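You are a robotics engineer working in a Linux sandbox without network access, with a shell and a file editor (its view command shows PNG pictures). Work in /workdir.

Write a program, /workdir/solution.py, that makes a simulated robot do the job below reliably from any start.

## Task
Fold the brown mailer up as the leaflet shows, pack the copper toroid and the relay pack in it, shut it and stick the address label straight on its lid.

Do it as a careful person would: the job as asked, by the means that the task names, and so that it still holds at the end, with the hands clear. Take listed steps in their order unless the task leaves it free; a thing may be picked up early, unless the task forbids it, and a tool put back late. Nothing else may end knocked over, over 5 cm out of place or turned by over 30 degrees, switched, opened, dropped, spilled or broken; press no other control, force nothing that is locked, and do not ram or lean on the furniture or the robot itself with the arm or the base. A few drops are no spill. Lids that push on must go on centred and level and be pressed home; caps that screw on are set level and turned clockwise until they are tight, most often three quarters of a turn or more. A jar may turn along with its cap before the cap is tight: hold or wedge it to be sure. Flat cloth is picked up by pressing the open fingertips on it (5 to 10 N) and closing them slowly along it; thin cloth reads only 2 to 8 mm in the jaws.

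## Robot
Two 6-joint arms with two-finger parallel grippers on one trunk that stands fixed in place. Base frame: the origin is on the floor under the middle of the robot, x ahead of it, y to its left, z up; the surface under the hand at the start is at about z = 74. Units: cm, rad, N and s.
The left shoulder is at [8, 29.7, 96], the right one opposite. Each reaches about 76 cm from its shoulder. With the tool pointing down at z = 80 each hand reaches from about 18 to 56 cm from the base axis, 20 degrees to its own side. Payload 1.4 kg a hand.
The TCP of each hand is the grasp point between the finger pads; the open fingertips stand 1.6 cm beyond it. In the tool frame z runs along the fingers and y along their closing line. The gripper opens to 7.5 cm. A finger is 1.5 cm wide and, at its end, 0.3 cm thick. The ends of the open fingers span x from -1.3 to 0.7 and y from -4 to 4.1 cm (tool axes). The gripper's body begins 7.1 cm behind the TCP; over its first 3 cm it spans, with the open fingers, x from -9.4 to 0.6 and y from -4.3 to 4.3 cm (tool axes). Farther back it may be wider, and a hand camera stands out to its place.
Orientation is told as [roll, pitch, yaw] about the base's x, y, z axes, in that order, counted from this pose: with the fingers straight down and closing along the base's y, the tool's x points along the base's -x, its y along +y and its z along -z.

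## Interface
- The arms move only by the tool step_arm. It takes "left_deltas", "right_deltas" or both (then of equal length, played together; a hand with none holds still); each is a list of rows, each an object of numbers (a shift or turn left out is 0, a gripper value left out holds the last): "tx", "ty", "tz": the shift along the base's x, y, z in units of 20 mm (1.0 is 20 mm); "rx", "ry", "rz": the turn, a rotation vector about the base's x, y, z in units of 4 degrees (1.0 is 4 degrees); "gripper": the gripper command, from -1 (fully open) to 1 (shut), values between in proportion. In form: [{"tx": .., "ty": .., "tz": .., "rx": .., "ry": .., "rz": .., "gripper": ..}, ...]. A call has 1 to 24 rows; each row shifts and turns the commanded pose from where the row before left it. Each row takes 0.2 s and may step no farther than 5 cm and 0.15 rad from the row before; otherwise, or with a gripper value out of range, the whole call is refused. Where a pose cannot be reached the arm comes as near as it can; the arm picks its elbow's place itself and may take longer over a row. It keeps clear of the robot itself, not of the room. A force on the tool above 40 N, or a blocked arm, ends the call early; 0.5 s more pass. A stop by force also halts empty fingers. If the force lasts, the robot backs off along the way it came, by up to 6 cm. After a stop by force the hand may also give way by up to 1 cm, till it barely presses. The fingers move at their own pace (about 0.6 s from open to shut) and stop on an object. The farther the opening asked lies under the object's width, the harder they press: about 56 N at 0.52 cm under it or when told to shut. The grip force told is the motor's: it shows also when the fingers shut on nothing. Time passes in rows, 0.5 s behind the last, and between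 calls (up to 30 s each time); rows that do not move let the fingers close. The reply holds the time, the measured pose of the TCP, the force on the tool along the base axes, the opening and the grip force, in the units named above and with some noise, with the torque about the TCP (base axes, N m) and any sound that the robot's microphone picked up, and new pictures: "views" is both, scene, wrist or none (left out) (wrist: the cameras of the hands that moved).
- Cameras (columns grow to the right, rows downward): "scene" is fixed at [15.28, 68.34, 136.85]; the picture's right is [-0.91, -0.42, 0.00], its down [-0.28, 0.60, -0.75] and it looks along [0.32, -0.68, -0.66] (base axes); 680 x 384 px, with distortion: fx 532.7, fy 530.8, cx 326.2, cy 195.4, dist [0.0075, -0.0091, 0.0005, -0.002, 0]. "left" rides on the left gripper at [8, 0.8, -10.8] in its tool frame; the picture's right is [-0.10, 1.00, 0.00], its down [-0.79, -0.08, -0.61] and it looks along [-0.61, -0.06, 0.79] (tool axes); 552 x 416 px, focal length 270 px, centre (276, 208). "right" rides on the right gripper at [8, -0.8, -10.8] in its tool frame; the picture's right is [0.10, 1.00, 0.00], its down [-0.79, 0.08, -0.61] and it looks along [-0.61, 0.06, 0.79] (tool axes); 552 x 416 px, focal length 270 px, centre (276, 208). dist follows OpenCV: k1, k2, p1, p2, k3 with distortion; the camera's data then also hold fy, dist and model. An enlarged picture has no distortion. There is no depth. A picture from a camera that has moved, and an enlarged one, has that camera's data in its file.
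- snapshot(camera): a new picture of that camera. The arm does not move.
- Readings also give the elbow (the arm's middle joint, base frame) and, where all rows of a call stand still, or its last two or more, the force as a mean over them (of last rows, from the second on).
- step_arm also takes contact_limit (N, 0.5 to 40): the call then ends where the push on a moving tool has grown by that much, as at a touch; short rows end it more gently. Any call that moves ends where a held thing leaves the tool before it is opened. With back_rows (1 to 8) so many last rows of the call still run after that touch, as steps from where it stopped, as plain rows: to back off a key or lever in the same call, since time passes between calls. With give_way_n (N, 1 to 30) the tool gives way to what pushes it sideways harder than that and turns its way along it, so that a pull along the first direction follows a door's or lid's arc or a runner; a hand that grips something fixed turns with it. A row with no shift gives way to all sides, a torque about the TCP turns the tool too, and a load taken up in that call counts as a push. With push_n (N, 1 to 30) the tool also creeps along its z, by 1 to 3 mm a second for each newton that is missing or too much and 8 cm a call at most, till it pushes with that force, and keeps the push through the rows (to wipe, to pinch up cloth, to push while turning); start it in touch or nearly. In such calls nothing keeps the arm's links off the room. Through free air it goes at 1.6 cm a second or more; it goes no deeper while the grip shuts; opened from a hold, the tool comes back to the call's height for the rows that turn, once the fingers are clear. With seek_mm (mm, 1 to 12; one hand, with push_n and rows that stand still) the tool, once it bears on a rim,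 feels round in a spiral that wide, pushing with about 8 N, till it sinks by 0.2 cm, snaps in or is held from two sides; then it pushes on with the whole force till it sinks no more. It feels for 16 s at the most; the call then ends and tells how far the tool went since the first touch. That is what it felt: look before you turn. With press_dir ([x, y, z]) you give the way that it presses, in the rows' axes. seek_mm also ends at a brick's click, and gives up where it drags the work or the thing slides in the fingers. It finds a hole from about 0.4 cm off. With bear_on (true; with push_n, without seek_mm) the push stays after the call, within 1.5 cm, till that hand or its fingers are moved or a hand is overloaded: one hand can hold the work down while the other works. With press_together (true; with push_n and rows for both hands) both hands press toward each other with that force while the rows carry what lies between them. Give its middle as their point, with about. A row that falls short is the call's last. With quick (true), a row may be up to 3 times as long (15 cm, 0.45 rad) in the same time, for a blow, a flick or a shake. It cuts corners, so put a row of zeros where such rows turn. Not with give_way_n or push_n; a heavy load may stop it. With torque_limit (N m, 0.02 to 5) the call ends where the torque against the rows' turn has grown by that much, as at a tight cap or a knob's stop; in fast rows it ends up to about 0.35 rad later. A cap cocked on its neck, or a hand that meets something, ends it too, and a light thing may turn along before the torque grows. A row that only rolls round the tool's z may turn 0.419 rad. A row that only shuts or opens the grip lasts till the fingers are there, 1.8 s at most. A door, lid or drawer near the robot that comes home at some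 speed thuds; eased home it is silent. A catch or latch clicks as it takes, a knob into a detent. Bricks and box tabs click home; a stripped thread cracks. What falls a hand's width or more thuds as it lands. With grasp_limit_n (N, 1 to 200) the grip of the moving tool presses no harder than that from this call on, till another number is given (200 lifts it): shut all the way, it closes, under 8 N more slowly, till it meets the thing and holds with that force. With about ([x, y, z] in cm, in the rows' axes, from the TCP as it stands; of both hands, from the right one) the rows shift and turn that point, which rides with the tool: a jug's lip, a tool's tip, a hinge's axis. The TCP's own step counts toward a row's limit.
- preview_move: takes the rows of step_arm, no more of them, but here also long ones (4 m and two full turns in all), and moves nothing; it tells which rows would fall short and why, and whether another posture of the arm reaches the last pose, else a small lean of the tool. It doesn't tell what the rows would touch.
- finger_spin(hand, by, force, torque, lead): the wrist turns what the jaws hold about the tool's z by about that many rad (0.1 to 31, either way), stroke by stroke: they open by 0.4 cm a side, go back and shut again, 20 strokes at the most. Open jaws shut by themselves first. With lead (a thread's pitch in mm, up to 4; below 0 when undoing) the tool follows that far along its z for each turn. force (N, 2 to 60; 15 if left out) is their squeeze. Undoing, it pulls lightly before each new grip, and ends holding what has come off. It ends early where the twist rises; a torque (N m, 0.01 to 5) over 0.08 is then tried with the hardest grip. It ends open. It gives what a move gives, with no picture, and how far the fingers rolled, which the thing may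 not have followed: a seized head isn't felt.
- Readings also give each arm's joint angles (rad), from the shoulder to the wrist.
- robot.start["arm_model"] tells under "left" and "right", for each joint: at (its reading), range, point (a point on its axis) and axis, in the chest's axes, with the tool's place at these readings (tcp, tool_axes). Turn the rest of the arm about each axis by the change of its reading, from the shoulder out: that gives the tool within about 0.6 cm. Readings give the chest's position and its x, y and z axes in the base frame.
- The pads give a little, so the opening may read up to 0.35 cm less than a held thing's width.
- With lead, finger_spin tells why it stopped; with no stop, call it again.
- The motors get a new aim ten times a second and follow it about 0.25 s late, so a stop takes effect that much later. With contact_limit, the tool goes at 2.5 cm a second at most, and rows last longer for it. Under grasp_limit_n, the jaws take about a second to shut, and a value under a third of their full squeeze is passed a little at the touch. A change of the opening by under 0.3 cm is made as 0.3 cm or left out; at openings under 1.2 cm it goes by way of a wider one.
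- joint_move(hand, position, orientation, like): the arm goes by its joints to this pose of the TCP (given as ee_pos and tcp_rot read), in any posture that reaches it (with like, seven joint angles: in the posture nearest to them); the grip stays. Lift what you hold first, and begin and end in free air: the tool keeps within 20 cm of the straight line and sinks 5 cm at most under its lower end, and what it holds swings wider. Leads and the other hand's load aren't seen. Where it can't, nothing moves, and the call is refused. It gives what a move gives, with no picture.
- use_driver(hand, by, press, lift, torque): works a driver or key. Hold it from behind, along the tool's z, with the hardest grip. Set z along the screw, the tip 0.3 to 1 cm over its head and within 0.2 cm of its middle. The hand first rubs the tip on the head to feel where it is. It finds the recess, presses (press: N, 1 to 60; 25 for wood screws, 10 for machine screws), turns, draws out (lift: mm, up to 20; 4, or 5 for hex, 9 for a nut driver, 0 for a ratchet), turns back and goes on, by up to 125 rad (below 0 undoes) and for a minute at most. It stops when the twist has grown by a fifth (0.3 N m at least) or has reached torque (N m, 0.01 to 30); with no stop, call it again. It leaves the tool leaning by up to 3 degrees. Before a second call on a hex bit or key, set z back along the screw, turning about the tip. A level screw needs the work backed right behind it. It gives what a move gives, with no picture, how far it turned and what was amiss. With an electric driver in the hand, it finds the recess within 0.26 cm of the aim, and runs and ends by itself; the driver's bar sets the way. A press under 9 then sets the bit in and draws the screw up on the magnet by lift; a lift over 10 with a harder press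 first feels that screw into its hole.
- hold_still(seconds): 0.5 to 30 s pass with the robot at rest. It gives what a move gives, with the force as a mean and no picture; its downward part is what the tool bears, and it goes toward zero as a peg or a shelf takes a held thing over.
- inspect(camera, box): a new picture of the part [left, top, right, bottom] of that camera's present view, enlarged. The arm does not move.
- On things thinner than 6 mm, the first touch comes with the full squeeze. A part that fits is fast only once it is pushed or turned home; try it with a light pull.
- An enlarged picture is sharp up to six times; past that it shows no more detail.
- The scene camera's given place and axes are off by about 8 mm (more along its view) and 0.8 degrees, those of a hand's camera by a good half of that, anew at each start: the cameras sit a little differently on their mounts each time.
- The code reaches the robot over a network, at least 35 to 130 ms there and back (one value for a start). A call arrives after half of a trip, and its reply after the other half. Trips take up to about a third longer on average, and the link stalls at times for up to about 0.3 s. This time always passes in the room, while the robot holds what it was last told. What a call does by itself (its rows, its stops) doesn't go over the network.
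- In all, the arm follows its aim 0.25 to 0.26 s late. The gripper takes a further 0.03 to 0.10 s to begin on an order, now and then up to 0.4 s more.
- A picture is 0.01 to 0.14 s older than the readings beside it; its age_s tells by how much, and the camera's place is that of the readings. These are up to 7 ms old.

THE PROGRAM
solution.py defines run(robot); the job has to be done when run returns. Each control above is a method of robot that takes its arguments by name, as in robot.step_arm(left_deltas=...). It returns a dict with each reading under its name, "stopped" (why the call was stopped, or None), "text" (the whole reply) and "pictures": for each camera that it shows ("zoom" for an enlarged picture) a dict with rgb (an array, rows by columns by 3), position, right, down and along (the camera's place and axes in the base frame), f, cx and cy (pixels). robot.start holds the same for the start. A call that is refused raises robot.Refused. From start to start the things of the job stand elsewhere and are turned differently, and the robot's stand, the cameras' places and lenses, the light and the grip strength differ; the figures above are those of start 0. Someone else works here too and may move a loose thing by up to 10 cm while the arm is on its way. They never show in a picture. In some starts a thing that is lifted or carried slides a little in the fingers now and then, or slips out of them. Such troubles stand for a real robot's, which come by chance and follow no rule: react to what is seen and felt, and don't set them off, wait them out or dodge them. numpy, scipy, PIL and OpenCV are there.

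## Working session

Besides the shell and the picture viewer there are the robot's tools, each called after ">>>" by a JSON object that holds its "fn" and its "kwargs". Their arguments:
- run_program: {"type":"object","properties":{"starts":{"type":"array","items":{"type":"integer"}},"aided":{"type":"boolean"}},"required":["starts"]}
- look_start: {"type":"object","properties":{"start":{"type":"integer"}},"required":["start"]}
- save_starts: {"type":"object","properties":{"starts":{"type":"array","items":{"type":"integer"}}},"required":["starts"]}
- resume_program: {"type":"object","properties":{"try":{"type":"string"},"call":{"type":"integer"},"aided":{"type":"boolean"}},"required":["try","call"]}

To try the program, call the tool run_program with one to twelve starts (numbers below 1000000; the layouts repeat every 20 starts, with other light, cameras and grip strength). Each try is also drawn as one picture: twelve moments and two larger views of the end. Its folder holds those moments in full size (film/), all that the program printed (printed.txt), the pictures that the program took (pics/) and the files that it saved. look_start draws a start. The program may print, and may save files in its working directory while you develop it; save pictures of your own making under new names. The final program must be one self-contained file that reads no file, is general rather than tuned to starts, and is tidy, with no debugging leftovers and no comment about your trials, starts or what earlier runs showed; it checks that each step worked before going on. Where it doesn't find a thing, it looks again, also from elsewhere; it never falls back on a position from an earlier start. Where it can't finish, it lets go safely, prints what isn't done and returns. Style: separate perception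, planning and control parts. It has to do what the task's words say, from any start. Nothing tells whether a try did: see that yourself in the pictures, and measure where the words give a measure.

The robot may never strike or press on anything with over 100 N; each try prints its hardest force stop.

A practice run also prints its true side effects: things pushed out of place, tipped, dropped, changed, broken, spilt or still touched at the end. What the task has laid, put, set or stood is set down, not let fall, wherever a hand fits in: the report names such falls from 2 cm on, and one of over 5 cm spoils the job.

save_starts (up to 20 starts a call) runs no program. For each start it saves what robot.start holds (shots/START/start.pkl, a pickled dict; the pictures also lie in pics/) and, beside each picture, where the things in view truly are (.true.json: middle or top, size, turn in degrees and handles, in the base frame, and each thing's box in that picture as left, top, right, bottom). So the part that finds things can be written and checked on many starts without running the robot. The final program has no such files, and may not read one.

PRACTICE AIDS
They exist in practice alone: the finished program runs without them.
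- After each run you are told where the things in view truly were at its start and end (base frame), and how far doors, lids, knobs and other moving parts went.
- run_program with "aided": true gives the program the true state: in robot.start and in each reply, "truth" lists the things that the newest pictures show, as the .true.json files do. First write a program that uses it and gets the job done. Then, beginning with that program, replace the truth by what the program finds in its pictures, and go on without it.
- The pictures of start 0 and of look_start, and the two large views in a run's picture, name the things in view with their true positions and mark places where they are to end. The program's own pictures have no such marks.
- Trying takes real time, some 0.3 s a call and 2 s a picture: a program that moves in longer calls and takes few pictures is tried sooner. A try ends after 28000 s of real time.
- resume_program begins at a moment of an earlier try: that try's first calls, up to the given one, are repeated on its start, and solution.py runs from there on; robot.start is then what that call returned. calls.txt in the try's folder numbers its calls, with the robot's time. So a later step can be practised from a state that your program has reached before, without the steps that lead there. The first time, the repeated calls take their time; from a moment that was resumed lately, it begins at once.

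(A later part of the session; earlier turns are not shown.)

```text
truly, at the end (base frame, cm): address label middle [37.6, -13.6, 79.8], turned -89.0 degrees; brown mailer right wall top middle [37.1, -20.4, 79.8], turned to 81.8 degrees (shut 90.0, open 0.0); label feeder middle [32.4, -37.2, 77.7], turned -93.0 degrees; brown mailer right outer wall middle [37.1, -20.7, 77.0], turned to 89.6 degrees (shut 90.0, open 0.0); brown mailer right lid wing middle [37.2, -19.6, 77.6], turned to 88.9 degrees (shut 90.0, open 0.0); brown mailer right front ear middle [34.4, -20.5, 76.8], turned to 89.4 degrees (shut 90.0, open 0.0); brown mailer right inner wall middle [37.1, -20.0, 77.1], turned to 97.4 degrees (shut 90.0, open 0.0); brown mailer lid middle [36.8, -11.9, 79.6], turned to 91.2 degrees (shut 90.0, open 0.0); brown mailer tuck flap middle [32.5, -12.0, 76.9], turned to 88.3 degrees (shut 90.0, open 0.0); brown mailer front wall middle [32.2, -12.0, 76.9], turned to 89.2 degrees (shut 90.0, open 0.0); brown mailer back wall middle [41.2, -11.7, 77.0], turned to 91.3 degrees (shut 90.0, open 0.0); brown mailer left wall top middle [36.5, -3.4, 79.8], turned to 81.7 degrees (shut 90.0, open 0.0); brown mailer left lid wing middle [36.6, -4.3, 77.6], turned to 92.2 degrees (shut 90.0, open 0.0); brown mailer left inner wall middle [36.5, -3.7, 77.1], turned to 97.5 degrees (shut 90.0, open 0.0); brown mailer left outer wall middle [36.4, -3.0, 77.0], turned to 89.6 degrees (shut 90.0, open 0.0); leaflet middle [71.1, 7.8, 87.3], turned -88.0 degrees
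truly, parts that move: brown mailer left lid wing turns from 90 (shut) to 0 (open) degrees: 0 at the start, -1.1 to 154.3 on the way, 92.2 at the end; brown mailer right lid wing turns from 90 (shut) to 0 (open) degrees: 0 at the start, -0.3 to 146.9 on the way, 88.9 at the end; brown mailer right back ear turns from 90 (shut) to 0 (open) degrees: 0 at the start, -1.3 to 163.1 on the way, 89.4 at the end; brown mailer tuck flap turns from 90 (shut) to 0 (open) degrees: -0 at the start, -13.1 to 138 on the way, 88.3 at the end; brown mailer lid turns from 90 (shut) to 0 (open) degrees: -0 at the start, -4.3 to 91.5 on the way, 91.2 at the end; brown mailer left back ear turns from 90 (shut) to 0 (open) degrees: 0 at the start, -13.7 to 158.1 on the way, 89.4 at the end; brown mailer right wall top turns from 90 (shut) to 0 (open) degrees: -0 at the start, -0 to 93.3 on the way, 81.8 at the end; brown mailer right outer wall turns from 90 (shut) to 0 (open) degrees: -0 at the start, -0.1 to 90.5 on the way, 89.6 at the end
front: the fingers did not catch the edge
front: the fingers did not catch the edge
front: the fingers did not catch the edge
front: the fingers did not catch the edge
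The mailer is folded, packed, shut and labelled.

start 203: the program ran to its end; ended at 1683 s after 770 calls; force stops 0; side effects: none; picture: runs/144_start203/film.png
truly, at the start (base frame, cm): brown mailer middle [33.1, -7.2, 74.1], turned -93.0 degrees; copper toroid middle [49.9, 7.8, 74.8], turned 71.0 degrees; brown mailer inside top [33.5, -7.2, 74.3], turned -93.0 degrees; relay pack middle [60.4, 19.8, 74.8], turned -178.0 degrees; address label middle [42.9, -42.1, 81.6], turned -123.0 degrees; brown mailer right wall top middle [32.4, -22.0, 74.1], turned to -0.0 degrees (shut 90.0, open 0.0); brown mailer right inner wall middle [32.2, -25.0, 74.1], turned to 0.0 degrees (shut 90.0, open 0.0); brown mailer right outer wall middle [32.5, -18.9, 74.1], turned to -0.0 degrees (shut 90.0, open 0.0); brown mailer right front ear middle [25.4, -17.3, 74.1], turned to -0.0 degrees (shut 90.0, open 0.0); brown mailer right back ear middle [39.8, -18.0, 74.1], turned to 0.0 degrees (shut 90.0, open 0.0); brown mailer right lid wing middle [47.1, -17.7, 74.1], turned to 0.0 degrees (shut 90.0, open 0.0); brown mailer front wall middle [25.8, -6.8, 74.1], turned to -0.0 degrees (shut 90.0, open 0.0); brown mailer back wall middle [40.5, -7.6, 74.1], turned to -0.0 degrees (shut 90.0, open 0.0); brown mailer lid middle [47.7, -8.0, 74.1], turned to -0.0 degrees (shut 90.0, open 0.0); label feeder middle [47.6, -45.3, 77.7], turned -123.0 degrees; brown mailer tuck flap middle [54.5, -8.3, 74.1], turned to -0.0 degrees (shut 90.0, open 0.0)
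truly, at the end (base frame, cm): brown mailer middle [42.2, -1.8, 74.1], turned -93.0 degrees; brown mailer inside top [42.6, -1.8, 74.3], turned -93.0 degrees; relay pack middle [44.1, 0.9, 75.1], turned 87.0 degrees; address label middle [42.9, -42.1, 81.6], turned -123.0 degrees; label feeder middle [47.6, -45.3, 77.7], turned -123.0 degrees; brown mailer right wall top middle [41.8, -10.3, 79.8], turned to 81.2 degrees (shut 90.0, open 0.0); brown mailer right lid wing middle [41.6, -9.5, 80.9], turned to 88.3 degrees (shut 90.0, open 0.0); brown mailer left wall top middle [42.7, 6.8, 79.8], turned to 84.1 degrees (shut 90.0, open 0.0); brown mailer left lid wing middle [42.5, 6.0, 80.9], turned to 89.7 degrees (shut 90.0, open 0.0); brown mailer right outer wall middle [41.8, -10.6, 77.0], turned to 89.6 degrees (shut 90.0, open 0.0); brown mailer left outer wall middle [42.7, 7.1, 77.0], turned to 89.5 degrees (shut 90.0, open 0.0); brown mailer left inner wall middle [42.7, 6.4, 77.1], turned to 95.1 degrees (shut 90.0, open 0.0); brown mailer tuck flap middle [38.2, -1.5, 83.4], turned to 84.0 degrees (shut 90.0, open 0.0); brown mailer lid middle [43.3, -1.8, 82.5], turned to 51.1 degrees (shut 90.0, open 0.0); brown mailer front wall middle [37.7, -1.5, 76.9], turned to 90.7 degrees (shut 90.0, open 0.0); brown mailer back wall middle [46.8, -2.0, 77.0], turned to 90.6 degrees (shut 90.0, open 0.0)
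truly, parts that move: brown mailer right wall top turns from 90 (shut) to 0 (open) degrees: -0 at the start, -0.2 to 92.4 on the way, 81.2 at the end; brown mailer right inner wall turns from 90 (shut) to 0 (open) degrees: 0 at the start, 0 to 110.1 on the way, 98 at the end; brown mailer right outer wall turns from 90 (shut) to 0 (open) degrees: -0 at the start, -0.1 to 90.5 on the way, 89.6 at the end; brown mailer right front ear turns from 90 (shut) to 0 (open) degrees: -0 at the start, -2.1 to 154.4 on the way, 89.4 at the end; brown mailer right back ear turns from 90 (shut) to 0 (open) degrees: 0 at the start, -1.5 to 166.2 on the way, 89.4 at the end; brown mailer right lid wing turns from 90 (shut) to 0 (open) degrees: 0 at the start, -0.3 to 147.6 on the way, 88.3 at the end; brown mailer front wall turns from 90 (shut) to 0 (open) degrees: -0 at the start, -0 to 135.4 on the way, 90.7 at the end; brown mailer back wall turns from 90 (shut) to 0 (open) degrees: -0 at the start, -0 to 142.7 on the way, 90.6 at the end
front: the fingers did not catch the edge
lid: the lid did not go down
Not done: lid: it did not work out in several tries

start 204: the program ran to its end; ended at 505 s after 267 calls; force stops 1, the hardest at 40 N; side effects: none; picture: runs/144_start204/film.png
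truly, at the start (base frame, cm): brown mailer middle [28.0, 1.7, 74.1], turned -69.0 degrees; copper toroid middle [41.0, 26.6, 74.8], turned -108.0 degrees; brown mailer inside top [28.4, 1.8, 74.3], turned -69.0 degrees; relay pack middle [39.5, 42.8, 74.8], turned -5.0 degrees; address label middle [45.9, -28.7, 81.6], turned -71.0 degrees; brown mailer right front ear middle [25.0, -10.7, 74.1], turned to -0.0 degrees (shut 90.0, open 0.0); brown mailer front wall middle [21.2, -1.0, 74.1], turned to 0.0 degrees (shut 90.0, open 0.0); brown mailer right outer wall middle [32.2, -9.2, 74.1], turned to -0.0 degrees (shut 90.0, open 0.0); brown mailer right wall top middle [33.3, -12.1, 74.1], turned to -0.0 degrees (shut 90.0, open 0.0); brown mailer right back ear middle [38.5, -5.5, 74.1], turned to 0.0 degrees (shut 90.0, open 0.0); brown mailer right inner wall middle [34.4, -15.0, 74.1], turned to -0.0 degrees (shut 90.0, open 0.0); brown mailer back wall middle [34.9, 4.3, 74.1], turned to -0.0 degrees (shut 90.0, open 0.0); brown mailer left lid wing middle [38.0, 15.9, 74.1], turned to 0.0 degrees (shut 90.0, open 0.0); brown mailer left back ear middle [30.9, 14.0, 74.1], turned to 0.0 degrees (shut 90.0, open 0.0); brown mailer left front ear middle [17.5, 8.8, 74.1], turned to -0.0 degrees (shut 90.0, open 0.0); brown mailer left inner wall middle [21.5, 18.3, 74.1], turned to -0.0 degrees (shut 90.0, open 0.0)
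truly, at the end (base frame, cm): brown mailer middle [30.6, -3.7, 74.2], turned -91.0 degrees; copper toroid middle [41.0, 26.6, 74.8], turned -108.0 degrees; brown mailer inside top [31.0, -3.7, 74.3], turned -91.0 degrees; relay pack middle [39.5, 42.8, 74.8], turned -5.0 degrees; address label middle [45.9, -28.7, 81.6], turned -71.0 degrees; brown mailer right inner wall middle [30.1, -21.5, 74.2], turned to -0.0 degrees (shut 90.0, open 0.0); label feeder middle [51.3, -26.8, 77.7], turned -71.0 degrees; brown mailer right wall top middle [30.2, -18.4, 74.2], turned to -0.1 degrees (shut 90.0, open 0.0); brown mailer right outer wall middle [30.3, -15.3, 74.2], turned to 0.1 degrees (shut 90.0, open 0.0); brown mailer left inner wall middle [31.0, 14.2, 74.2], turned to -0.1 degrees (shut 90.0, open 0.0); brown mailer right back ear middle [37.5, -14.3, 74.2], turned to 0.5 degrees (shut 90.0, open 0.0); brown mailer right front ear middle [25.1, -14.0, 76.7], turned to -1.0 degrees (shut 90.0, open 0.0); brown mailer left wall top middle [31.0, 11.1, 74.2], turned to 0.2 degrees (shut 90.0, open 0.0); brown mailer right lid wing middle [44.8, -13.7, 74.2], turned to 0.1 degrees (shut 90.0, open 0.0); brown mailer left outer wall middle [30.9, 8.0, 74.2], turned to 0.3 degrees (shut 90.0, open 0.0); brown mailer left back ear middle [38.0, 6.6, 74.2], turned to 0.5 degrees (shut 90.0, open 0.0)
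truly, parts that move: brown mailer right front ear turns from 90 (shut) to 0 (open) degrees: -0 at the start, -1 to 0.3 on the way, -1 at the end; brown mailer front wall turns from 90 (shut) to 0 (open) degrees: 0 at the start, 0 to 134.8 on the way, 76.6 at the end; brown mailer right outer wall turns from 90 (shut) to 0 (open) degrees: -0 at the start, -0 to 0.9 on the way, 0.1 at the end; brown mailer right wall top turns from 90 (shut) to 0 (open) degrees: -0 at the start, -0.1 to -0 on the way, -0.1 at the end; brown mailer right back ear turns from 90 (shut) to 0 (open) degrees: 0 at the start, 0 to 0.5 on the way, 0.5 at the end; brown mailer right inner wall turns from 90 (shut) to 0 (open) degrees: -0 at the start, -0 to -0 on the way, -0 at the end; brown mailer back wall turns from 90 (shut) to 0 (open) degrees: -0 at the start, -0 to 0.8 on the way, -0 at the end; brown mailer left lid wing turns from 90 (shut) to 0 (open) degrees: 0 at the start, 0 to 0.5 on the way, 0.5 at the end
front: a hand was stopped
back: a move fell short
back: a move fell short
back: a move fell short
back: there is no room for the hands
back: there is no room for the hands
back: there is no room for the hands
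back: there is no room for the hands
back: there is no room for the hands
back: there is no room for the hands
back: there is no room for the hands
Not done: back: it did not work out in several tries

start 205: the program ran to its end; ended at 1277 s after 578 calls; force stops 0; side effects: none; picture: runs/144_start205/film.png
truly, at the start (base frame, cm): brown mailer middle [42.9, 6.6, 74.1], turned -85.0 degrees; copper toroid middle [46.2, 35.8, 74.8], turned 150.0 degrees; brown mailer inside top [43.3, 6.7, 74.3], turned -85.0 degrees; relay pack middle [58.9, 34.9, 74.8], turned 101.0 degrees; address label middle [47.5, -33.1, 81.6], turned -98.0 degrees; brown mailer right front ear middle [36.8, -4.5, 74.1], turned to -0.0 degrees (shut 90.0, open 0.0); brown mailer front wall middle [35.6, 5.9, 74.1], turned to 0.0 degrees (shut 90.0, open 0.0); brown mailer right outer wall middle [44.0, -5.0, 74.1], turned to -0.0 degrees (shut 90.0, open 0.0); brown mailer right wall top middle [44.3, -8.1, 74.1], turned to -0.0 degrees (shut 90.0, open 0.0); brown mailer right inner wall middle [44.6, -11.1, 74.1], turned to -0.0 degrees (shut 90.0, open 0.0); brown mailer left front ear middle [34.8, 16.3, 74.1], turned to -0.0 degrees (shut 90.0, open 0.0); brown mailer left inner wall middle [41.2, 24.4, 74.1], turned to -0.0 degrees (shut 90.0, open 0.0); brown mailer left wall top middle [41.5, 21.4, 74.1], turned to -0.0 degrees (shut 90.0, open 0.0); brown mailer left outer wall middle [41.8, 18.2, 74.1], turned to -0.0 degrees (shut 90.0, open 0.0); brown mailer right back ear middle [51.1, -3.1, 74.1], turned to 0.0 degrees (shut 90.0, open 0.0); brown mailer back wall middle [50.3, 7.3, 74.1], turned to -0.0 degrees (shut 90.0, open 0.0)
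truly, at the end (base frame, cm): brown mailer middle [37.2, 1.7, 74.1], turned -91.0 degrees; address label middle [37.6, 0.5, 79.7], turned -92.0 degrees; label feeder middle [53.2, -33.9, 77.7], turned -98.0 degrees; brown mailer left wall top middle [37.4, 10.2, 79.8], turned to 83.0 degrees (shut 90.0, open 0.0); brown mailer left outer wall middle [37.4, 10.5, 77.0], turned to 89.5 degrees (shut 90.0, open 0.0); brown mailer left inner wall middle [37.4, 9.8, 77.1], turned to 96.2 degrees (shut 90.0, open 0.0); brown mailer left lid wing middle [37.6, 9.4, 77.5], turned to 90.4 degrees (shut 90.0, open 0.0); brown mailer right wall top middle [37.0, -6.8, 79.8], turned to 83.2 degrees (shut 90.0, open 0.0); brown mailer right outer wall middle [37.0, -7.2, 77.0], turned to 89.5 degrees (shut 90.0, open 0.0); brown mailer right inner wall middle [37.0, -6.4, 77.1], turned to 96.0 degrees (shut 90.0, open 0.0); brown mailer right lid wing middle [37.2, -6.0, 77.5], turned to 88.9 degrees (shut 90.0, open 0.0); brown mailer lid middle [37.2, 1.7, 79.5], turned to 91.5 degrees (shut 90.0, open 0.0); brown mailer front wall middle [32.6, 1.8, 76.9], turned to 89.1 degrees (shut 90.0, open 0.0); brown mailer tuck flap middle [32.9, 1.8, 76.9], turned to 88.0 degrees (shut 90.0, open 0.0); brown mailer back wall middle [41.7, 1.6, 77.0], turned to 91.4 degrees (shut 90.0, open 0.0)
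truly, parts that move: brown mailer right front ear turns from 90 (shut) to 0 (open) degrees: -0 at the start, -1.8 to 154 on the way, 89.4 at the end; brown mailer front wall turns from 90 (shut) to 0 (open) degrees: 0 at the start, 0 to 135.3 on the way, 89.1 at the end; brown mailer right outer wall turns from 90 (shut) to 0 (open) degrees: -0 at the start, -0 to 90.5 on the way, 89.5 at the end; brown mailer right wall top turns from 90 (shut) to 0 (open) degrees: -0 at the start, -0 to 93.6 on the way, 83.2 at the end; brown mailer right inner wall turns from 90 (shut) to 0 (open) degrees: -0 at the start, -0 to 108.9 on the way, 96 at the end; brown mailer left front ear turns from 90 (shut) to 0 (open) degrees: -0 at the start, -1.8 to 154.5 on the way, 89.4 at the end; brown mailer left inner wall turns from 90 (shut) to 0 (open) degrees: -0 at the start, -0 to 112.4 on the way, 96.2 at the end; brown mailer left wall top turns from 90 (shut) to 0 (open) degrees: -0 at the start, -0 to 98.9 on the way, 83 at the end
The mailer is folded, packed, shut and labelled.

start 206: the program ran to its end; ended at 1386 s after 647 calls; force stops 0; side effects: none; picture: runs/144_start206/film.png
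truly, at the start (base frame, cm): brown mailer middle [40.5, -18.6, 74.1], turned -122.0 degrees; copper toroid middle [39.6, 15.6, 74.8], turned -147.0 degrees; brown mailer inside top [40.9, -18.8, 74.3], turned -122.0 degrees; relay pack middle [51.1, 12.3, 74.8], turned -7.0 degrees; address label middle [59.3, -41.1, 81.6], turned -88.0 degrees; brown mailer right front ear middle [28.9, -23.6, 74.1], turned to -0.0 degrees (shut 90.0, open 0.0); brown mailer right outer wall middle [34.3, -28.5, 74.1], turned to -0.0 degrees (shut 90.0, open 0.0); brown mailer front wall middle [34.3, -14.7, 74.1], turned to 0.0 degrees (shut 90.0, open 0.0); brown mailer right wall top middle [32.7, -31.1, 74.1], turned to -0.0 degrees (shut 90.0, open 0.0); brown mailer right inner wall middle [31.1, -33.7, 74.1], turned to -0.0 degrees (shut 90.0, open 0.0); brown mailer right back ear middle [41.1, -31.3, 74.1], turned to 0.0 degrees (shut 90.0, open 0.0); brown mailer back wall middle [46.8, -22.5, 74.1], turned to -0.0 degrees (shut 90.0, open 0.0); brown mailer left front ear middle [40.0, -5.9, 74.1], turned to -0.0 degrees (shut 90.0, open 0.0); brown mailer left outer wall middle [46.7, -8.7, 74.1], turned to -0.0 degrees (shut 90.0, open 0.0); brown mailer right lid wing middle [47.7, -34.6, 74.1], turned to 0.0 degrees (shut 90.0, open 0.0); brown mailer lid middle [52.9, -26.4, 74.1], turned to -0.0 degrees (shut 90.0, open 0.0)
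truly, at the end (base frame, cm): address label middle [39.3, -1.1, 79.7], turned -94.0 degrees; brown mailer left wall top middle [39.1, 8.8, 79.8], turned to 85.1 degrees (shut 90.0, open 0.0); brown mailer right wall top middle [38.3, -8.2, 79.8], turned to 82.4 degrees (shut 90.0, open 0.0); brown mailer left outer wall middle [39.2, 9.2, 77.0], turned to 89.5 degrees (shut 90.0, open 0.0); brown mailer right outer wall middle [38.3, -8.5, 77.0], turned to 89.5 degrees (shut 90.0, open 0.0); brown mailer left inner wall middle [39.1, 8.4, 77.1], turned to 94.1 degrees (shut 90.0, open 0.0); brown mailer left lid wing middle [39.3, 8.0, 77.5], turned to 90.3 degrees (shut 90.0, open 0.0); brown mailer right inner wall middle [38.3, -7.8, 77.1], turned to 96.8 degrees (shut 90.0, open 0.0); brown mailer right lid wing middle [38.5, -7.4, 77.5], turned to 88.9 degrees (shut 90.0, open 0.0); brown mailer lid middle [38.8, 0.3, 79.5], turned to 91.5 degrees (shut 90.0, open 0.0); brown mailer front wall middle [34.1, 0.5, 76.9], turned to 89.1 degrees (shut 90.0, open 0.0); brown mailer tuck flap middle [34.4, 0.5, 76.9], turned to 88.0 degrees (shut 90.0, open 0.0); label feeder middle [65.0, -40.8, 77.7], turned -88.0 degrees; brown mailer back wall middle [43.2, 0.1, 77.0], turned to 91.3 degrees (shut 90.0, open 0.0)
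truly, parts that move: brown mailer right front ear turns from 90 (shut) to 0 (open) degrees: -0 at the start, -0 to 152.2 on the way, 89.4 at the end; brown mailer right outer wall turns from 90 (shut) to 0 (open) degrees: -0 at the start, -0 to 90.5 on the way, 89.5 at the end; brown mailer front wall turns from 90 (shut) to 0 (open) degrees: 0 at the start, 0 to 132.4 on the way, 89.1 at the end; brown mailer right wall top turns from 90 (shut) to 0 (open) degrees: -0 at the start, -0 to 95.4 on the way, 82.4 at the end; brown mailer right inner wall turns from 90 (shut) to 0 (open) degrees: -0 at the start, -0 to 109.3 on the way, 96.8 at the end; brown mailer right back ear turns from 90 (shut) to 0 (open) degrees: 0 at the start, -7.5 to 164.2 on the way, 89.4 at the end; brown mailer back wall turns from 90 (shut) to 0 (open) degrees: -0 at the start, -0 to 144.6 on the way, 91.3 at the end; brown mailer left front ear turns from 90 (shut) to 0 (open) degrees: -0 at the start, -0.7 to 152.4 on the way, 89.3 at the end
The mailer is folded, packed, shut and labelled.

start 207: the program ran to its end; ended at 1494 s after 699 calls; force stops 0; side effects: none; picture: runs/144_start207/film.png
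truly, at the start (base frame, cm): brown mailer middle [36.9, -14.9, 74.1], turned 33.0 degrees; copper toroid middle [31.6, 25.6, 74.8], turned -70.0 degrees; brown mailer inside top [36.7, -14.6, 74.3], turned 33.0 degrees; relay pack middle [42.2, 24.0, 74.8], turned -156.0 degrees; address label middle [40.9, -35.9, 81.6], turned -113.0 degrees; brown mailer right lid wing middle [37.2, 2.5, 74.1], turned to 0.0 degrees (shut 90.0, open 0.0); brown mailer tuck flap middle [25.3, 3.0, 74.1], turned to -0.0 degrees (shut 90.0, open 0.0); brown mailer lid middle [29.0, -2.7, 74.1], turned to -0.0 degrees (shut 90.0, open 0.0); brown mailer right back ear middle [41.8, -3.2, 74.1], turned to 0.0 degrees (shut 90.0, open 0.0); brown mailer left front ear middle [32.1, -26.7, 74.1], turned to -0.0 degrees (shut 90.0, open 0.0); brown mailer back wall middle [32.9, -8.8, 74.1], turned to -0.0 degrees (shut 90.0, open 0.0); brown mailer left outer wall middle [27.2, -21.3, 74.1], turned to -0.0 degrees (shut 90.0, open 0.0); brown mailer left wall top middle [24.5, -23.0, 74.1], turned to -0.0 degrees (shut 90.0, open 0.0); brown mailer front wall middle [40.9, -21.1, 74.1], turned to 0.0 degrees (shut 90.0, open 0.0); brown mailer left inner wall middle [22.0, -24.6, 74.1], turned to -0.0 degrees (shut 90.0, open 0.0); brown mailer left back ear middle [24.3, -14.6, 74.1], turned to 0.0 degrees (shut 90.0, open 0.0)
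truly, at the end (base frame, cm): address label middle [38.2, 1.4, 79.7], turned -91.0 degrees; label feeder middle [46.2, -38.1, 77.7], turned -113.0 degrees; brown mailer left wall top middle [37.5, 11.1, 79.8], turned to 83.8 degrees (shut 90.0, open 0.0); brown mailer left outer wall middle [37.5, 11.4, 77.0], turned to 89.5 degrees (shut 90.0, open 0.0); brown mailer left front ear middle [34.9, 11.1, 76.8], turned to 89.4 degrees (shut 90.0, open 0.0); brown mailer left inner wall middle [37.5, 10.7, 77.1], turned to 95.4 degrees (shut 90.0, open 0.0); brown mailer left lid wing middle [37.6, 10.3, 77.5], turned to 89.2 degrees (shut 90.0, open 0.0); brown mailer right wall top middle [37.4, -5.9, 79.8], turned to 80.2 degrees (shut 90.0, open 0.0); brown mailer lid middle [37.5, 2.6, 79.5], turned to 91.5 degrees (shut 90.0, open 0.0); brown mailer right outer wall middle [37.4, -6.3, 77.0], turned to 89.6 degrees (shut 90.0, open 0.0); brown mailer right inner wall middle [37.4, -5.6, 77.1], turned to 99.0 degrees (shut 90.0, open 0.0); brown mailer right lid wing middle [37.6, -5.1, 77.5], turned to 88.9 degrees (shut 90.0, open 0.0); brown mailer tuck flap middle [33.2, 2.6, 76.9], turned to 88.1 degrees (shut 90.0, open 0.0); brown mailer front wall middle [32.9, 2.6, 76.9], turned to 89.1 degrees (shut 90.0, open 0.0); brown mailer back wall middle [41.9, 2.6, 77.0], turned to 91.3 degrees (shut 90.0, open 0.0); leaflet middle [72.2, -9.8, 87.3], turned -90.0 degrees
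truly, parts that move: brown mailer right lid wing turns from 90 (shut) to 0 (open) degrees: 0 at the start, 0 to 144.4 on the way, 88.9 at the end; brown mailer tuck flap turns from 90 (shut) to 0 (open) degrees: -0 at the start, -10.6 to 135.5 on the way, 88.1 at the end; brown mailer lid turns from 90 (shut) to 0 (open) degrees: -0 at the start, -4 to 91.5 on the way, 91.5 at the end; brown mailer right back ear turns from 90 (shut) to 0 (open) degrees: 0 at the start, -1.2 to 162.6 on the way, 89.4 at the end; brown mailer left front ear turns from 90 (shut) to 0 (open) degrees: -0 at the start, -1.6 to 155.7 on the way, 89.4 at the end; brown mailer back wall turns from 90 (shut) to 0 (open) degrees: -0 at the start, -0.1 to 142.4 on the way, 91.3 at the end; brown mailer left outer wall turns from 90 (shut) to 0 (open) degrees: -0 at the start, -0.1 to 90.5 on the way, 89.5 at the end; brown mailer left wall top turns from 90 (shut) to 0 (open) degrees: -0 at the start, -0 to 98.5 on the way, 83.8 at the end
clearing: the fingers missed the relay pack
The mailer is folded, packed, shut and labelled.

start 208: the program ran to its end; ended at 1097 s after 583 calls; force stops 0; side effects: none; picture: runs/144_start208/film.png
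truly, at the start (base frame, cm): brown mailer middle [38.1, -0.1, 74.1], turned -115.0 degrees; copper toroid middle [38.3, 25.6, 74.8], turned 46.0 degrees; brown mailer inside top [38.5, -0.3, 74.3], turned -115.0 degrees; relay pack middle [59.7, 42.0, 74.8], turned 77.0 degrees; address label middle [44.9, -31.8, 81.6], turned -81.0 degrees; brown mailer left front ear middle [36.0, 12.4, 74.1], turned to -0.0 degrees (shut 90.0, open 0.0); label feeder middle [50.5, -30.9, 77.7], turned -81.0 degrees; brown mailer front wall middle [31.5, 3.0, 74.1], turned to 0.0 degrees (shut 90.0, open 0.0); brown mailer left outer wall middle [43.0, 10.5, 74.1], turned to -0.0 degrees (shut 90.0, open 0.0); brown mailer left wall top middle [44.3, 13.3, 74.1], turned to -0.0 degrees (shut 90.0, open 0.0); brown mailer left inner wall middle [45.6, 16.1, 74.1], turned to -0.0 degrees (shut 90.0, open 0.0); brown mailer left back ear middle [49.0, 6.3, 74.1], turned to 0.0 degrees (shut 90.0, open 0.0); brown mailer right front ear middle [27.2, -6.5, 74.1], turned to -0.0 degrees (shut 90.0, open 0.0); brown mailer back wall middle [44.8, -3.2, 74.1], turned to -0.0 degrees (shut 90.0, open 0.0); brown mailer right inner wall middle [30.6, -16.3, 74.1], turned to -0.0 degrees (shut 90.0, open 0.0); brown mailer right outer wall middle [33.2, -10.7, 74.1], turned to -0.0 degrees (shut 90.0, open 0.0)
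truly, at the end (base frame, cm): brown mailer middle [36.6, -8.4, 74.1], turned -94.0 degrees; copper toroid middle [38.3, 25.6, 74.8], turned 46.0 degrees; brown mailer inside top [37.0, -8.4, 74.3], turned -94.0 degrees; relay pack middle [25.3, 30.5, 74.8], turned 21.0 degrees; address label middle [44.9, -31.8, 81.5], turned -81.0 degrees; brown mailer right lid wing middle [40.6, -18.4, 84.1], turned to -0.3 degrees (shut 90.0, open 0.0); brown mailer right wall top middle [36.0, -16.9, 79.8], turned to 81.9 degrees (shut 90.0, open 0.0); brown mailer right outer wall middle [35.9, -17.2, 77.0], turned to 89.5 degrees (shut 90.0, open 0.0); brown mailer right inner wall middle [36.0, -16.5, 77.1], turned to 97.3 degrees (shut 90.0, open 0.0); brown mailer tuck flap middle [41.5, -8.8, 91.0], turned to 1.0 degrees (shut 90.0, open 0.0); label feeder middle [50.5, -30.9, 77.7], turned -81.0 degrees; brown mailer lid middle [41.3, -8.8, 84.1], turned to -1.1 degrees (shut 90.0, open 0.0); brown mailer back wall middle [41.2, -8.8, 77.0], turned to 89.2 degrees (shut 90.0, open 0.0); brown mailer front wall middle [32.0, -8.1, 76.9], turned to 89.0 degrees (shut 90.0, open 0.0); brown mailer left lid wing middle [42.0, 0.9, 84.1], turned to -0.1 degrees (shut 90.0, open 0.0); brown mailer left wall top middle [37.2, 0.1, 79.8], turned to 84.2 degrees (shut 90.0, open 0.0)
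truly, parts that move: brown mailer left front ear turns from 90 (shut) to 0 (open) degrees: -0 at the start, -0 to 153.2 on the way, 89.3 at the end; brown mailer front wall turns from 90 (shut) to 0 (open) degrees: 0 at the start, 0 to 131.6 on the way, 89 at the end; brown mailer left outer wall turns from 90 (shut) to 0 (open) degrees: -0 at the start, -0.1 to 90.4 on the way, 89.5 at the end; brown mailer left wall top turns from 90 (shut) to 0 (open) degrees: -0 at the start, -0.2 to 98.4 on the way, 84.2 at the end; brown mailer left inner wall turns from 90 (shut) to 0 (open) degrees: -0 at the start, -0.1 to 107.7 on the way, 95 at the end; brown mailer left back ear turns from 90 (shut) to 0 (open) degrees: 0 at the start, -14.3 to 156.7 on the way, 89.3 at the end; brown mailer right front ear turns from 90 (shut) to 0 (open) degrees: -0 at the start, -0.3 to 153.4 on the way, 89.3 at the end; brown mailer back wall turns from 90 (shut) to 0 (open) degrees: -0 at the start, -0.1 to 143.1 on the way, 89.2 at the end
relay pack: the fingers missed the relay pack
relay pack: a finger came down on the relay pack
relay pack: a finger came down on the relay pack
relay pack: a finger came down on the relay pack
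relay pack: a finger came down on the relay pack
relay pack: a finger came down on the relay pack
Not done: relay pack: it did not work out in several tries

start 209: the program ran to its end; ended at 1384 s after 650 calls; force stops 0; side effects: none; picture: runs/144_start209/film.png
truly, at the start (base frame, cm): brown mailer middle [26.3, -1.3, 74.1], turned -97.0 degrees; copper toroid middle [36.2, 23.3, 74.8], turned -121.0 degrees; brown mailer inside top [26.7, -1.4, 74.3], turned -97.0 degrees; relay pack middle [35.5, 34.2, 74.8], turned 17.0 degrees; address label middle [42.4, -36.0, 81.6], turned -95.0 degrees; brown mailer right outer wall middle [24.9, -12.9, 74.1], turned to -0.0 degrees (shut 90.0, open 0.0); brown mailer right back ear middle [32.2, -12.5, 74.1], turned to 0.0 degrees (shut 90.0, open 0.0); brown mailer back wall middle [33.6, -2.2, 74.1], turned to -0.0 degrees (shut 90.0, open 0.0); brown mailer right wall top middle [24.5, -16.0, 74.1], turned to -0.0 degrees (shut 90.0, open 0.0); brown mailer right front ear middle [17.9, -10.8, 74.1], turned to -0.0 degrees (shut 90.0, open 0.0); brown mailer front wall middle [19.0, -0.4, 74.1], turned to 0.0 degrees (shut 90.0, open 0.0); brown mailer left inner wall middle [28.4, 16.4, 74.1], turned to -0.0 degrees (shut 90.0, open 0.0); brown mailer left wall top middle [28.0, 13.4, 74.1], turned to -0.0 degrees (shut 90.0, open 0.0); brown mailer left outer wall middle [27.7, 10.3, 74.1], turned to -0.0 degrees (shut 90.0, open 0.0); brown mailer right inner wall middle [24.2, -19.0, 74.1], turned to -0.0 degrees (shut 90.0, open 0.0); brown mailer left back ear middle [34.7, 8.2, 74.1], turned to 0.0 degrees (shut 90.0, open 0.0)
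truly, at the end (base frame, cm): address label middle [38.4, 0.0, 79.8], turned -86.0 degrees; label feeder middle [48.0, -36.5, 77.7], turned -95.0 degrees; brown mailer left wall top middle [37.4, 9.8, 79.8], turned to 83.4 degrees (shut 90.0, open 0.0); brown mailer right wall top middle [38.3, -7.2, 79.8], turned to 80.2 degrees (shut 90.0, open 0.0); brown mailer left outer wall middle [37.4, 10.1, 77.0], turned to 89.5 degrees (shut 90.0, open 0.0); brown mailer left front ear middle [34.8, 9.6, 76.8], turned to 89.4 degrees (shut 90.0, open 0.0); brown mailer left inner wall middle [37.4, 9.4, 77.1], turned to 95.8 degrees (shut 90.0, open 0.0); brown mailer left lid wing middle [37.6, 9.0, 77.5], turned to 90.0 degrees (shut 90.0, open 0.0); brown mailer right outer wall middle [38.3, -7.6, 77.0], turned to 89.6 degrees (shut 90.0, open 0.0); brown mailer right inner wall middle [38.2, -6.9, 77.1], turned to 99.0 degrees (shut 90.0, open 0.0); brown mailer right lid wing middle [38.4, -6.4, 77.5], turned to 88.9 degrees (shut 90.0, open 0.0); brown mailer lid middle [37.9, 1.3, 79.5], turned to 91.3 degrees (shut 90.0, open 0.0); brown mailer tuck flap middle [33.5, 1.1, 76.9], turned to 88.2 degrees (shut 90.0, open 0.0); brown mailer front wall middle [33.2, 1.0, 76.9], turned to 89.1 degrees (shut 90.0, open 0.0); brown mailer back wall middle [42.3, 1.5, 77.0], turned to 91.3 degrees (shut 90.0, open 0.0); leaflet middle [66.4, 7.8, 87.3], turned -72.0 degrees
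truly, parts that move: brown mailer right outer wall turns from 90 (shut) to 0 (open) degrees: -0 at the start, -0 to 90.5 on the way, 89.6 at the end; brown mailer right back ear turns from 90 (shut) to 0 (open) degrees: 0 at the start, -1.1 to 158.4 on the way, 89.4 at the end; brown mailer back wall turns from 90 (shut) to 0 (open) degrees: -0 at the start, -0 to 142.3 on the way, 91.3 at the end; brown mailer right wall top turns from 90 (shut) to 0 (open) degrees: -0 at the start, -0 to 92.2 on the way, 80.2 at the end; brown mailer right front ear turns from 90 (shut) to 0 (open) degrees: -0 at the start, -0.8 to 156.3 on the way, 89.4 at the end; brown mailer front wall turns from 90 (shut) to 0 (open) degrees: 0 at the start, 0 to 134.6 on the way, 89.1 at the end; brown mailer left inner wall turns from 90 (shut) to 0 (open) degrees: -0 at the start, -0 to 109.8 on the way, 95.8 at the end; brown mailer left wall top turns from 90 (shut) to 0 (open) degrees: -0 at the start, -0.3 to 98.6 on the way, 83.4 at the end
The mailer is folded, packed, shut and labelled.

start 210: the program ran to its end; ended at 1624 s after 763 calls; force stops 0; side effects: none; picture: runs/144_start210/film.png
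truly, at the start (base frame, cm): brown mailer middle [25.5, -16.6, 74.1], turned -122.0 degrees; copper toroid middle [48.3, 11.3, 74.8], turned 145.0 degrees; brown mailer inside top [25.9, -16.8, 74.3], turned -122.0 degrees; relay pack middle [24.9, 3.9, 74.8], turned 35.0 degrees; address label middle [42.7, -47.8, 81.6], turned -89.0 degrees; brown mailer right lid wing middle [32.6, -32.5, 74.1], turned to 0.0 degrees (shut 90.0, open 0.0); brown mailer left front ear middle [25.1, -3.9, 74.1], turned to -0.0 degrees (shut 90.0, open 0.0); brown mailer right back ear middle [26.0, -29.3, 74.1], turned to 0.0 degrees (shut 90.0, open 0.0); brown mailer left inner wall middle [35.1, -1.5, 74.1], turned to -0.0 degrees (shut 90.0, open 0.0); brown mailer left wall top middle [33.4, -4.1, 74.1], turned to -0.0 degrees (shut 90.0, open 0.0); brown mailer left outer wall middle [31.8, -6.7, 74.1], turned to -0.0 degrees (shut 90.0, open 0.0); brown mailer lid middle [37.8, -24.4, 74.1], turned to -0.0 degrees (shut 90.0, open 0.0); brown mailer right outer wall middle [19.3, -26.4, 74.1], turned to -0.0 degrees (shut 90.0, open 0.0); brown mailer tuck flap middle [43.6, -28.0, 74.1], turned to -0.0 degrees (shut 90.0, open 0.0); brown mailer back wall middle [31.7, -20.5, 74.1], turned to -0.0 degrees (shut 90.0, open 0.0); brown mailer left back ear middle [37.2, -11.6, 74.1], turned to 0.0 degrees (shut 90.0, open 0.0)
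truly, at the end (base frame, cm): address label middle [39.3, -8.3, 79.7], turned -84.0 degrees; brown mailer right wall top middle [39.6, -15.5, 79.8], turned to 80.4 degrees (shut 90.0, open 0.0); brown mailer right outer wall middle [39.6, -15.8, 77.0], turned to 89.6 degrees (shut 90.0, open 0.0); brown mailer right inner wall middle [39.6, -15.1, 77.1], turned to 98.8 degrees (shut 90.0, open 0.0); brown mailer right lid wing middle [39.7, -14.7, 77.5], turned to 88.9 degrees (shut 90.0, open 0.0); label feeder middle [48.4, -47.7, 77.7], turned -89.0 degrees; brown mailer lid middle [38.8, -7.0, 79.5], turned to 91.5 degrees (shut 90.0, open 0.0); brown mailer front wall middle [34.2, -7.5, 76.9], turned to 89.1 degrees (shut 90.0, open 0.0); brown mailer tuck flap middle [34.5, -7.4, 76.9], turned to 88.0 degrees (shut 90.0, open 0.0); brown mailer back wall middle [43.2, -6.6, 77.0], turned to 91.4 degrees (shut 90.0, open 0.0); brown mailer left wall top middle [38.0, 1.5, 79.8], turned to 83.2 degrees (shut 90.0, open 0.0); brown mailer left outer wall middle [37.9, 1.8, 77.0], turned to 89.5 degrees (shut 90.0, open 0.0); brown mailer left inner wall middle [38.0, 1.1, 77.1], turned to 96.0 degrees (shut 90.0, open 0.0); brown mailer left lid wing middle [38.2, 0.7, 77.5], turned to 89.1 degrees (shut 90.0, open 0.0); brown mailer left front ear middle [35.3, 1.2, 76.8], turned to 89.4 degrees (shut 90.0, open 0.0); leaflet middle [69.1, -14.1, 87.3], turned -96.0 degrees
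truly, parts that move: brown mailer right lid wing turns from 90 (shut) to 0 (open) degrees: 0 at the start, -0.3 to 148 on the way, 88.9 at the end; brown mailer left front ear turns from 90 (shut) to 0 (open) degrees: -0 at the start, -0.2 to 155.8 on the way, 89.4 at the end; brown mailer right back ear turns from 90 (shut) to 0 (open) degrees: 0 at the start, -11.9 to 167.2 on the way, 89.4 at the end; brown mailer left inner wall turns from 90 (shut) to 0 (open) degrees: -0 at the start, -0.6 to 109.7 on the way, 96 at the end; brown mailer left wall top turns from 90 (shut) to 0 (open) degrees: -0 at the start, -0.4 to 98.6 on the way, 83.2 at the end; brown mailer left outer wall turns from 90 (shut) to 0 (open) degrees: -0 at the start, -0.1 to 90.4 on the way, 89.5 at the end; brown mailer lid turns from 90 (shut) to 0 (open) degrees: -0 at the start, -4 to 91.5 on the way, 91.5 at the end; brown mailer right outer wall turns from 90 (shut) to 0 (open) degrees: -0 at the start, -0.1 to 90.5 on the way, 89.6 at the end
clearing: a move fell short
clearing: the fingers missed the copper toroid
The mailer is folded, packed, shut and labelled.

start 211: the program ran to its end; ended at 1688 s after 790 calls; force stops 0; side effects: none; picture: runs/144_start211/film.png
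truly, at the start (base frame, cm): brown mailer middle [21.6, 0.2, 74.1], turned -94.0 degrees; copper toroid middle [52.8, 14.5, 74.8], turned -104.0 degrees; brown mailer inside top [22.0, 0.2, 74.3], turned -94.0 degrees; relay pack middle [43.4, 32.5, 74.8], turned -103.0 degrees; address label middle [43.9, -39.9, 81.6], turned -58.0 degrees; brown mailer right back ear middle [28.0, -10.8, 74.1], turned to 0.0 degrees (shut 90.0, open 0.0); brown mailer right lid wing middle [35.4, -10.6, 74.1], turned to 0.0 degrees (shut 90.0, open 0.0); brown mailer left lid wing middle [36.8, 8.7, 74.1], turned to 0.0 degrees (shut 90.0, open 0.0); brown mailer left back ear middle [29.6, 10.0, 74.1], turned to 0.0 degrees (shut 90.0, open 0.0); brown mailer right wall top middle [20.5, -14.6, 74.1], turned to -0.0 degrees (shut 90.0, open 0.0); brown mailer right outer wall middle [20.7, -11.4, 74.1], turned to -0.0 degrees (shut 90.0, open 0.0); brown mailer right inner wall middle [20.3, -17.6, 74.1], turned to -0.0 degrees (shut 90.0, open 0.0); brown mailer left inner wall middle [23.0, 18.0, 74.1], turned to -0.0 degrees (shut 90.0, open 0.0); brown mailer left wall top middle [22.8, 14.9, 74.1], turned to -0.0 degrees (shut 90.0, open 0.0); brown mailer back wall middle [29.0, -0.4, 74.1], turned to -0.0 degrees (shut 90.0, open 0.0); brown mailer left outer wall middle [22.5, 11.8, 74.1], turned to -0.0 degrees (shut 90.0, open 0.0)
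truly, at the end (base frame, cm): address label middle [42.3, -9.4, 79.7], turned -83.0 degrees; brown mailer right wall top middle [42.9, -16.5, 79.8], turned to 84.7 degrees (shut 90.0, open 0.0); label feeder middle [48.8, -36.9, 77.7], turned -58.0 degrees; brown mailer right front ear middle [40.3, -16.9, 76.8], turned to 89.3 degrees (shut 90.0, open 0.0); brown mailer right outer wall middle [43.0, -16.8, 77.0], turned to 89.5 degrees (shut 90.0, open 0.0); brown mailer right lid wing middle [43.0, -15.7, 77.6], turned to 88.9 degrees (shut 90.0, open 0.0); brown mailer right inner wall middle [42.9, -16.1, 77.1], turned to 94.5 degrees (shut 90.0, open 0.0); brown mailer lid middle [41.8, -8.1, 79.6], turned to 91.2 degrees (shut 90.0, open 0.0); brown mailer front wall middle [37.2, -8.7, 76.9], turned to 89.1 degrees (shut 90.0, open 0.0); brown mailer tuck flap middle [37.5, -8.7, 76.9], turned to 88.4 degrees (shut 90.0, open 0.0); brown mailer back wall middle [46.2, -7.5, 77.0], turned to 91.3 degrees (shut 90.0, open 0.0); brown mailer left wall top middle [40.6, 0.4, 79.8], turned to 81.9 degrees (shut 90.0, open 0.0); brown mailer left lid wing middle [40.8, -0.4, 77.6], turned to 89.8 degrees (shut 90.0, open 0.0); brown mailer left inner wall middle [40.6, 0.0, 77.1], turned to 97.3 degrees (shut 90.0, open 0.0); brown mailer left outer wall middle [40.5, 0.7, 77.0], turned to 89.5 degrees (shut 90.0, open 0.0); leaflet middle [69.7, 5.7, 87.3], turned -93.0 degrees
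truly, parts that move: brown mailer right back ear turns from 90 (shut) to 0 (open) degrees: 0 at the start, -11.7 to 157.1 on the way, 89.4 at the end; brown mailer right lid wing turns from 90 (shut) to 0 (open) degrees: 0 at the start, -0.3 to 147.7 on the way, 88.9 at the end; brown mailer left lid wing turns from 90 (shut) to 0 (open) degrees: 0 at the start, 0 to 150.4 on the way, 89.8 at the end; brown mailer left back ear turns from 90 (shut) to 0 (open) degrees: 0 at the start, -1.5 to 156.7 on the way, 89.4 at the end; brown mailer right wall top turns from 90 (shut) to 0 (open) degrees: -0 at the start, -0.2 to 98.7 on the way, 84.7 at the end; brown mailer right outer wall turns from 90 (shut) to 0 (open) degrees: -0 at the start, -0.1 to 90.4 on the way, 89.5 at the end; brown mailer right inner wall turns from 90 (shut) to 0 (open) degrees: -0 at the start, -0 to 109.4 on the way, 94.5 at the end; brown mailer left inner wall turns from 90 (shut) to 0 (open) degrees: -0 at the start, -0 to 108.4 on the way, 97.3 at the end
front: a move fell short
front: a move fell short
front: a move fell short
The mailer is folded, packed, shut and labelled.
```

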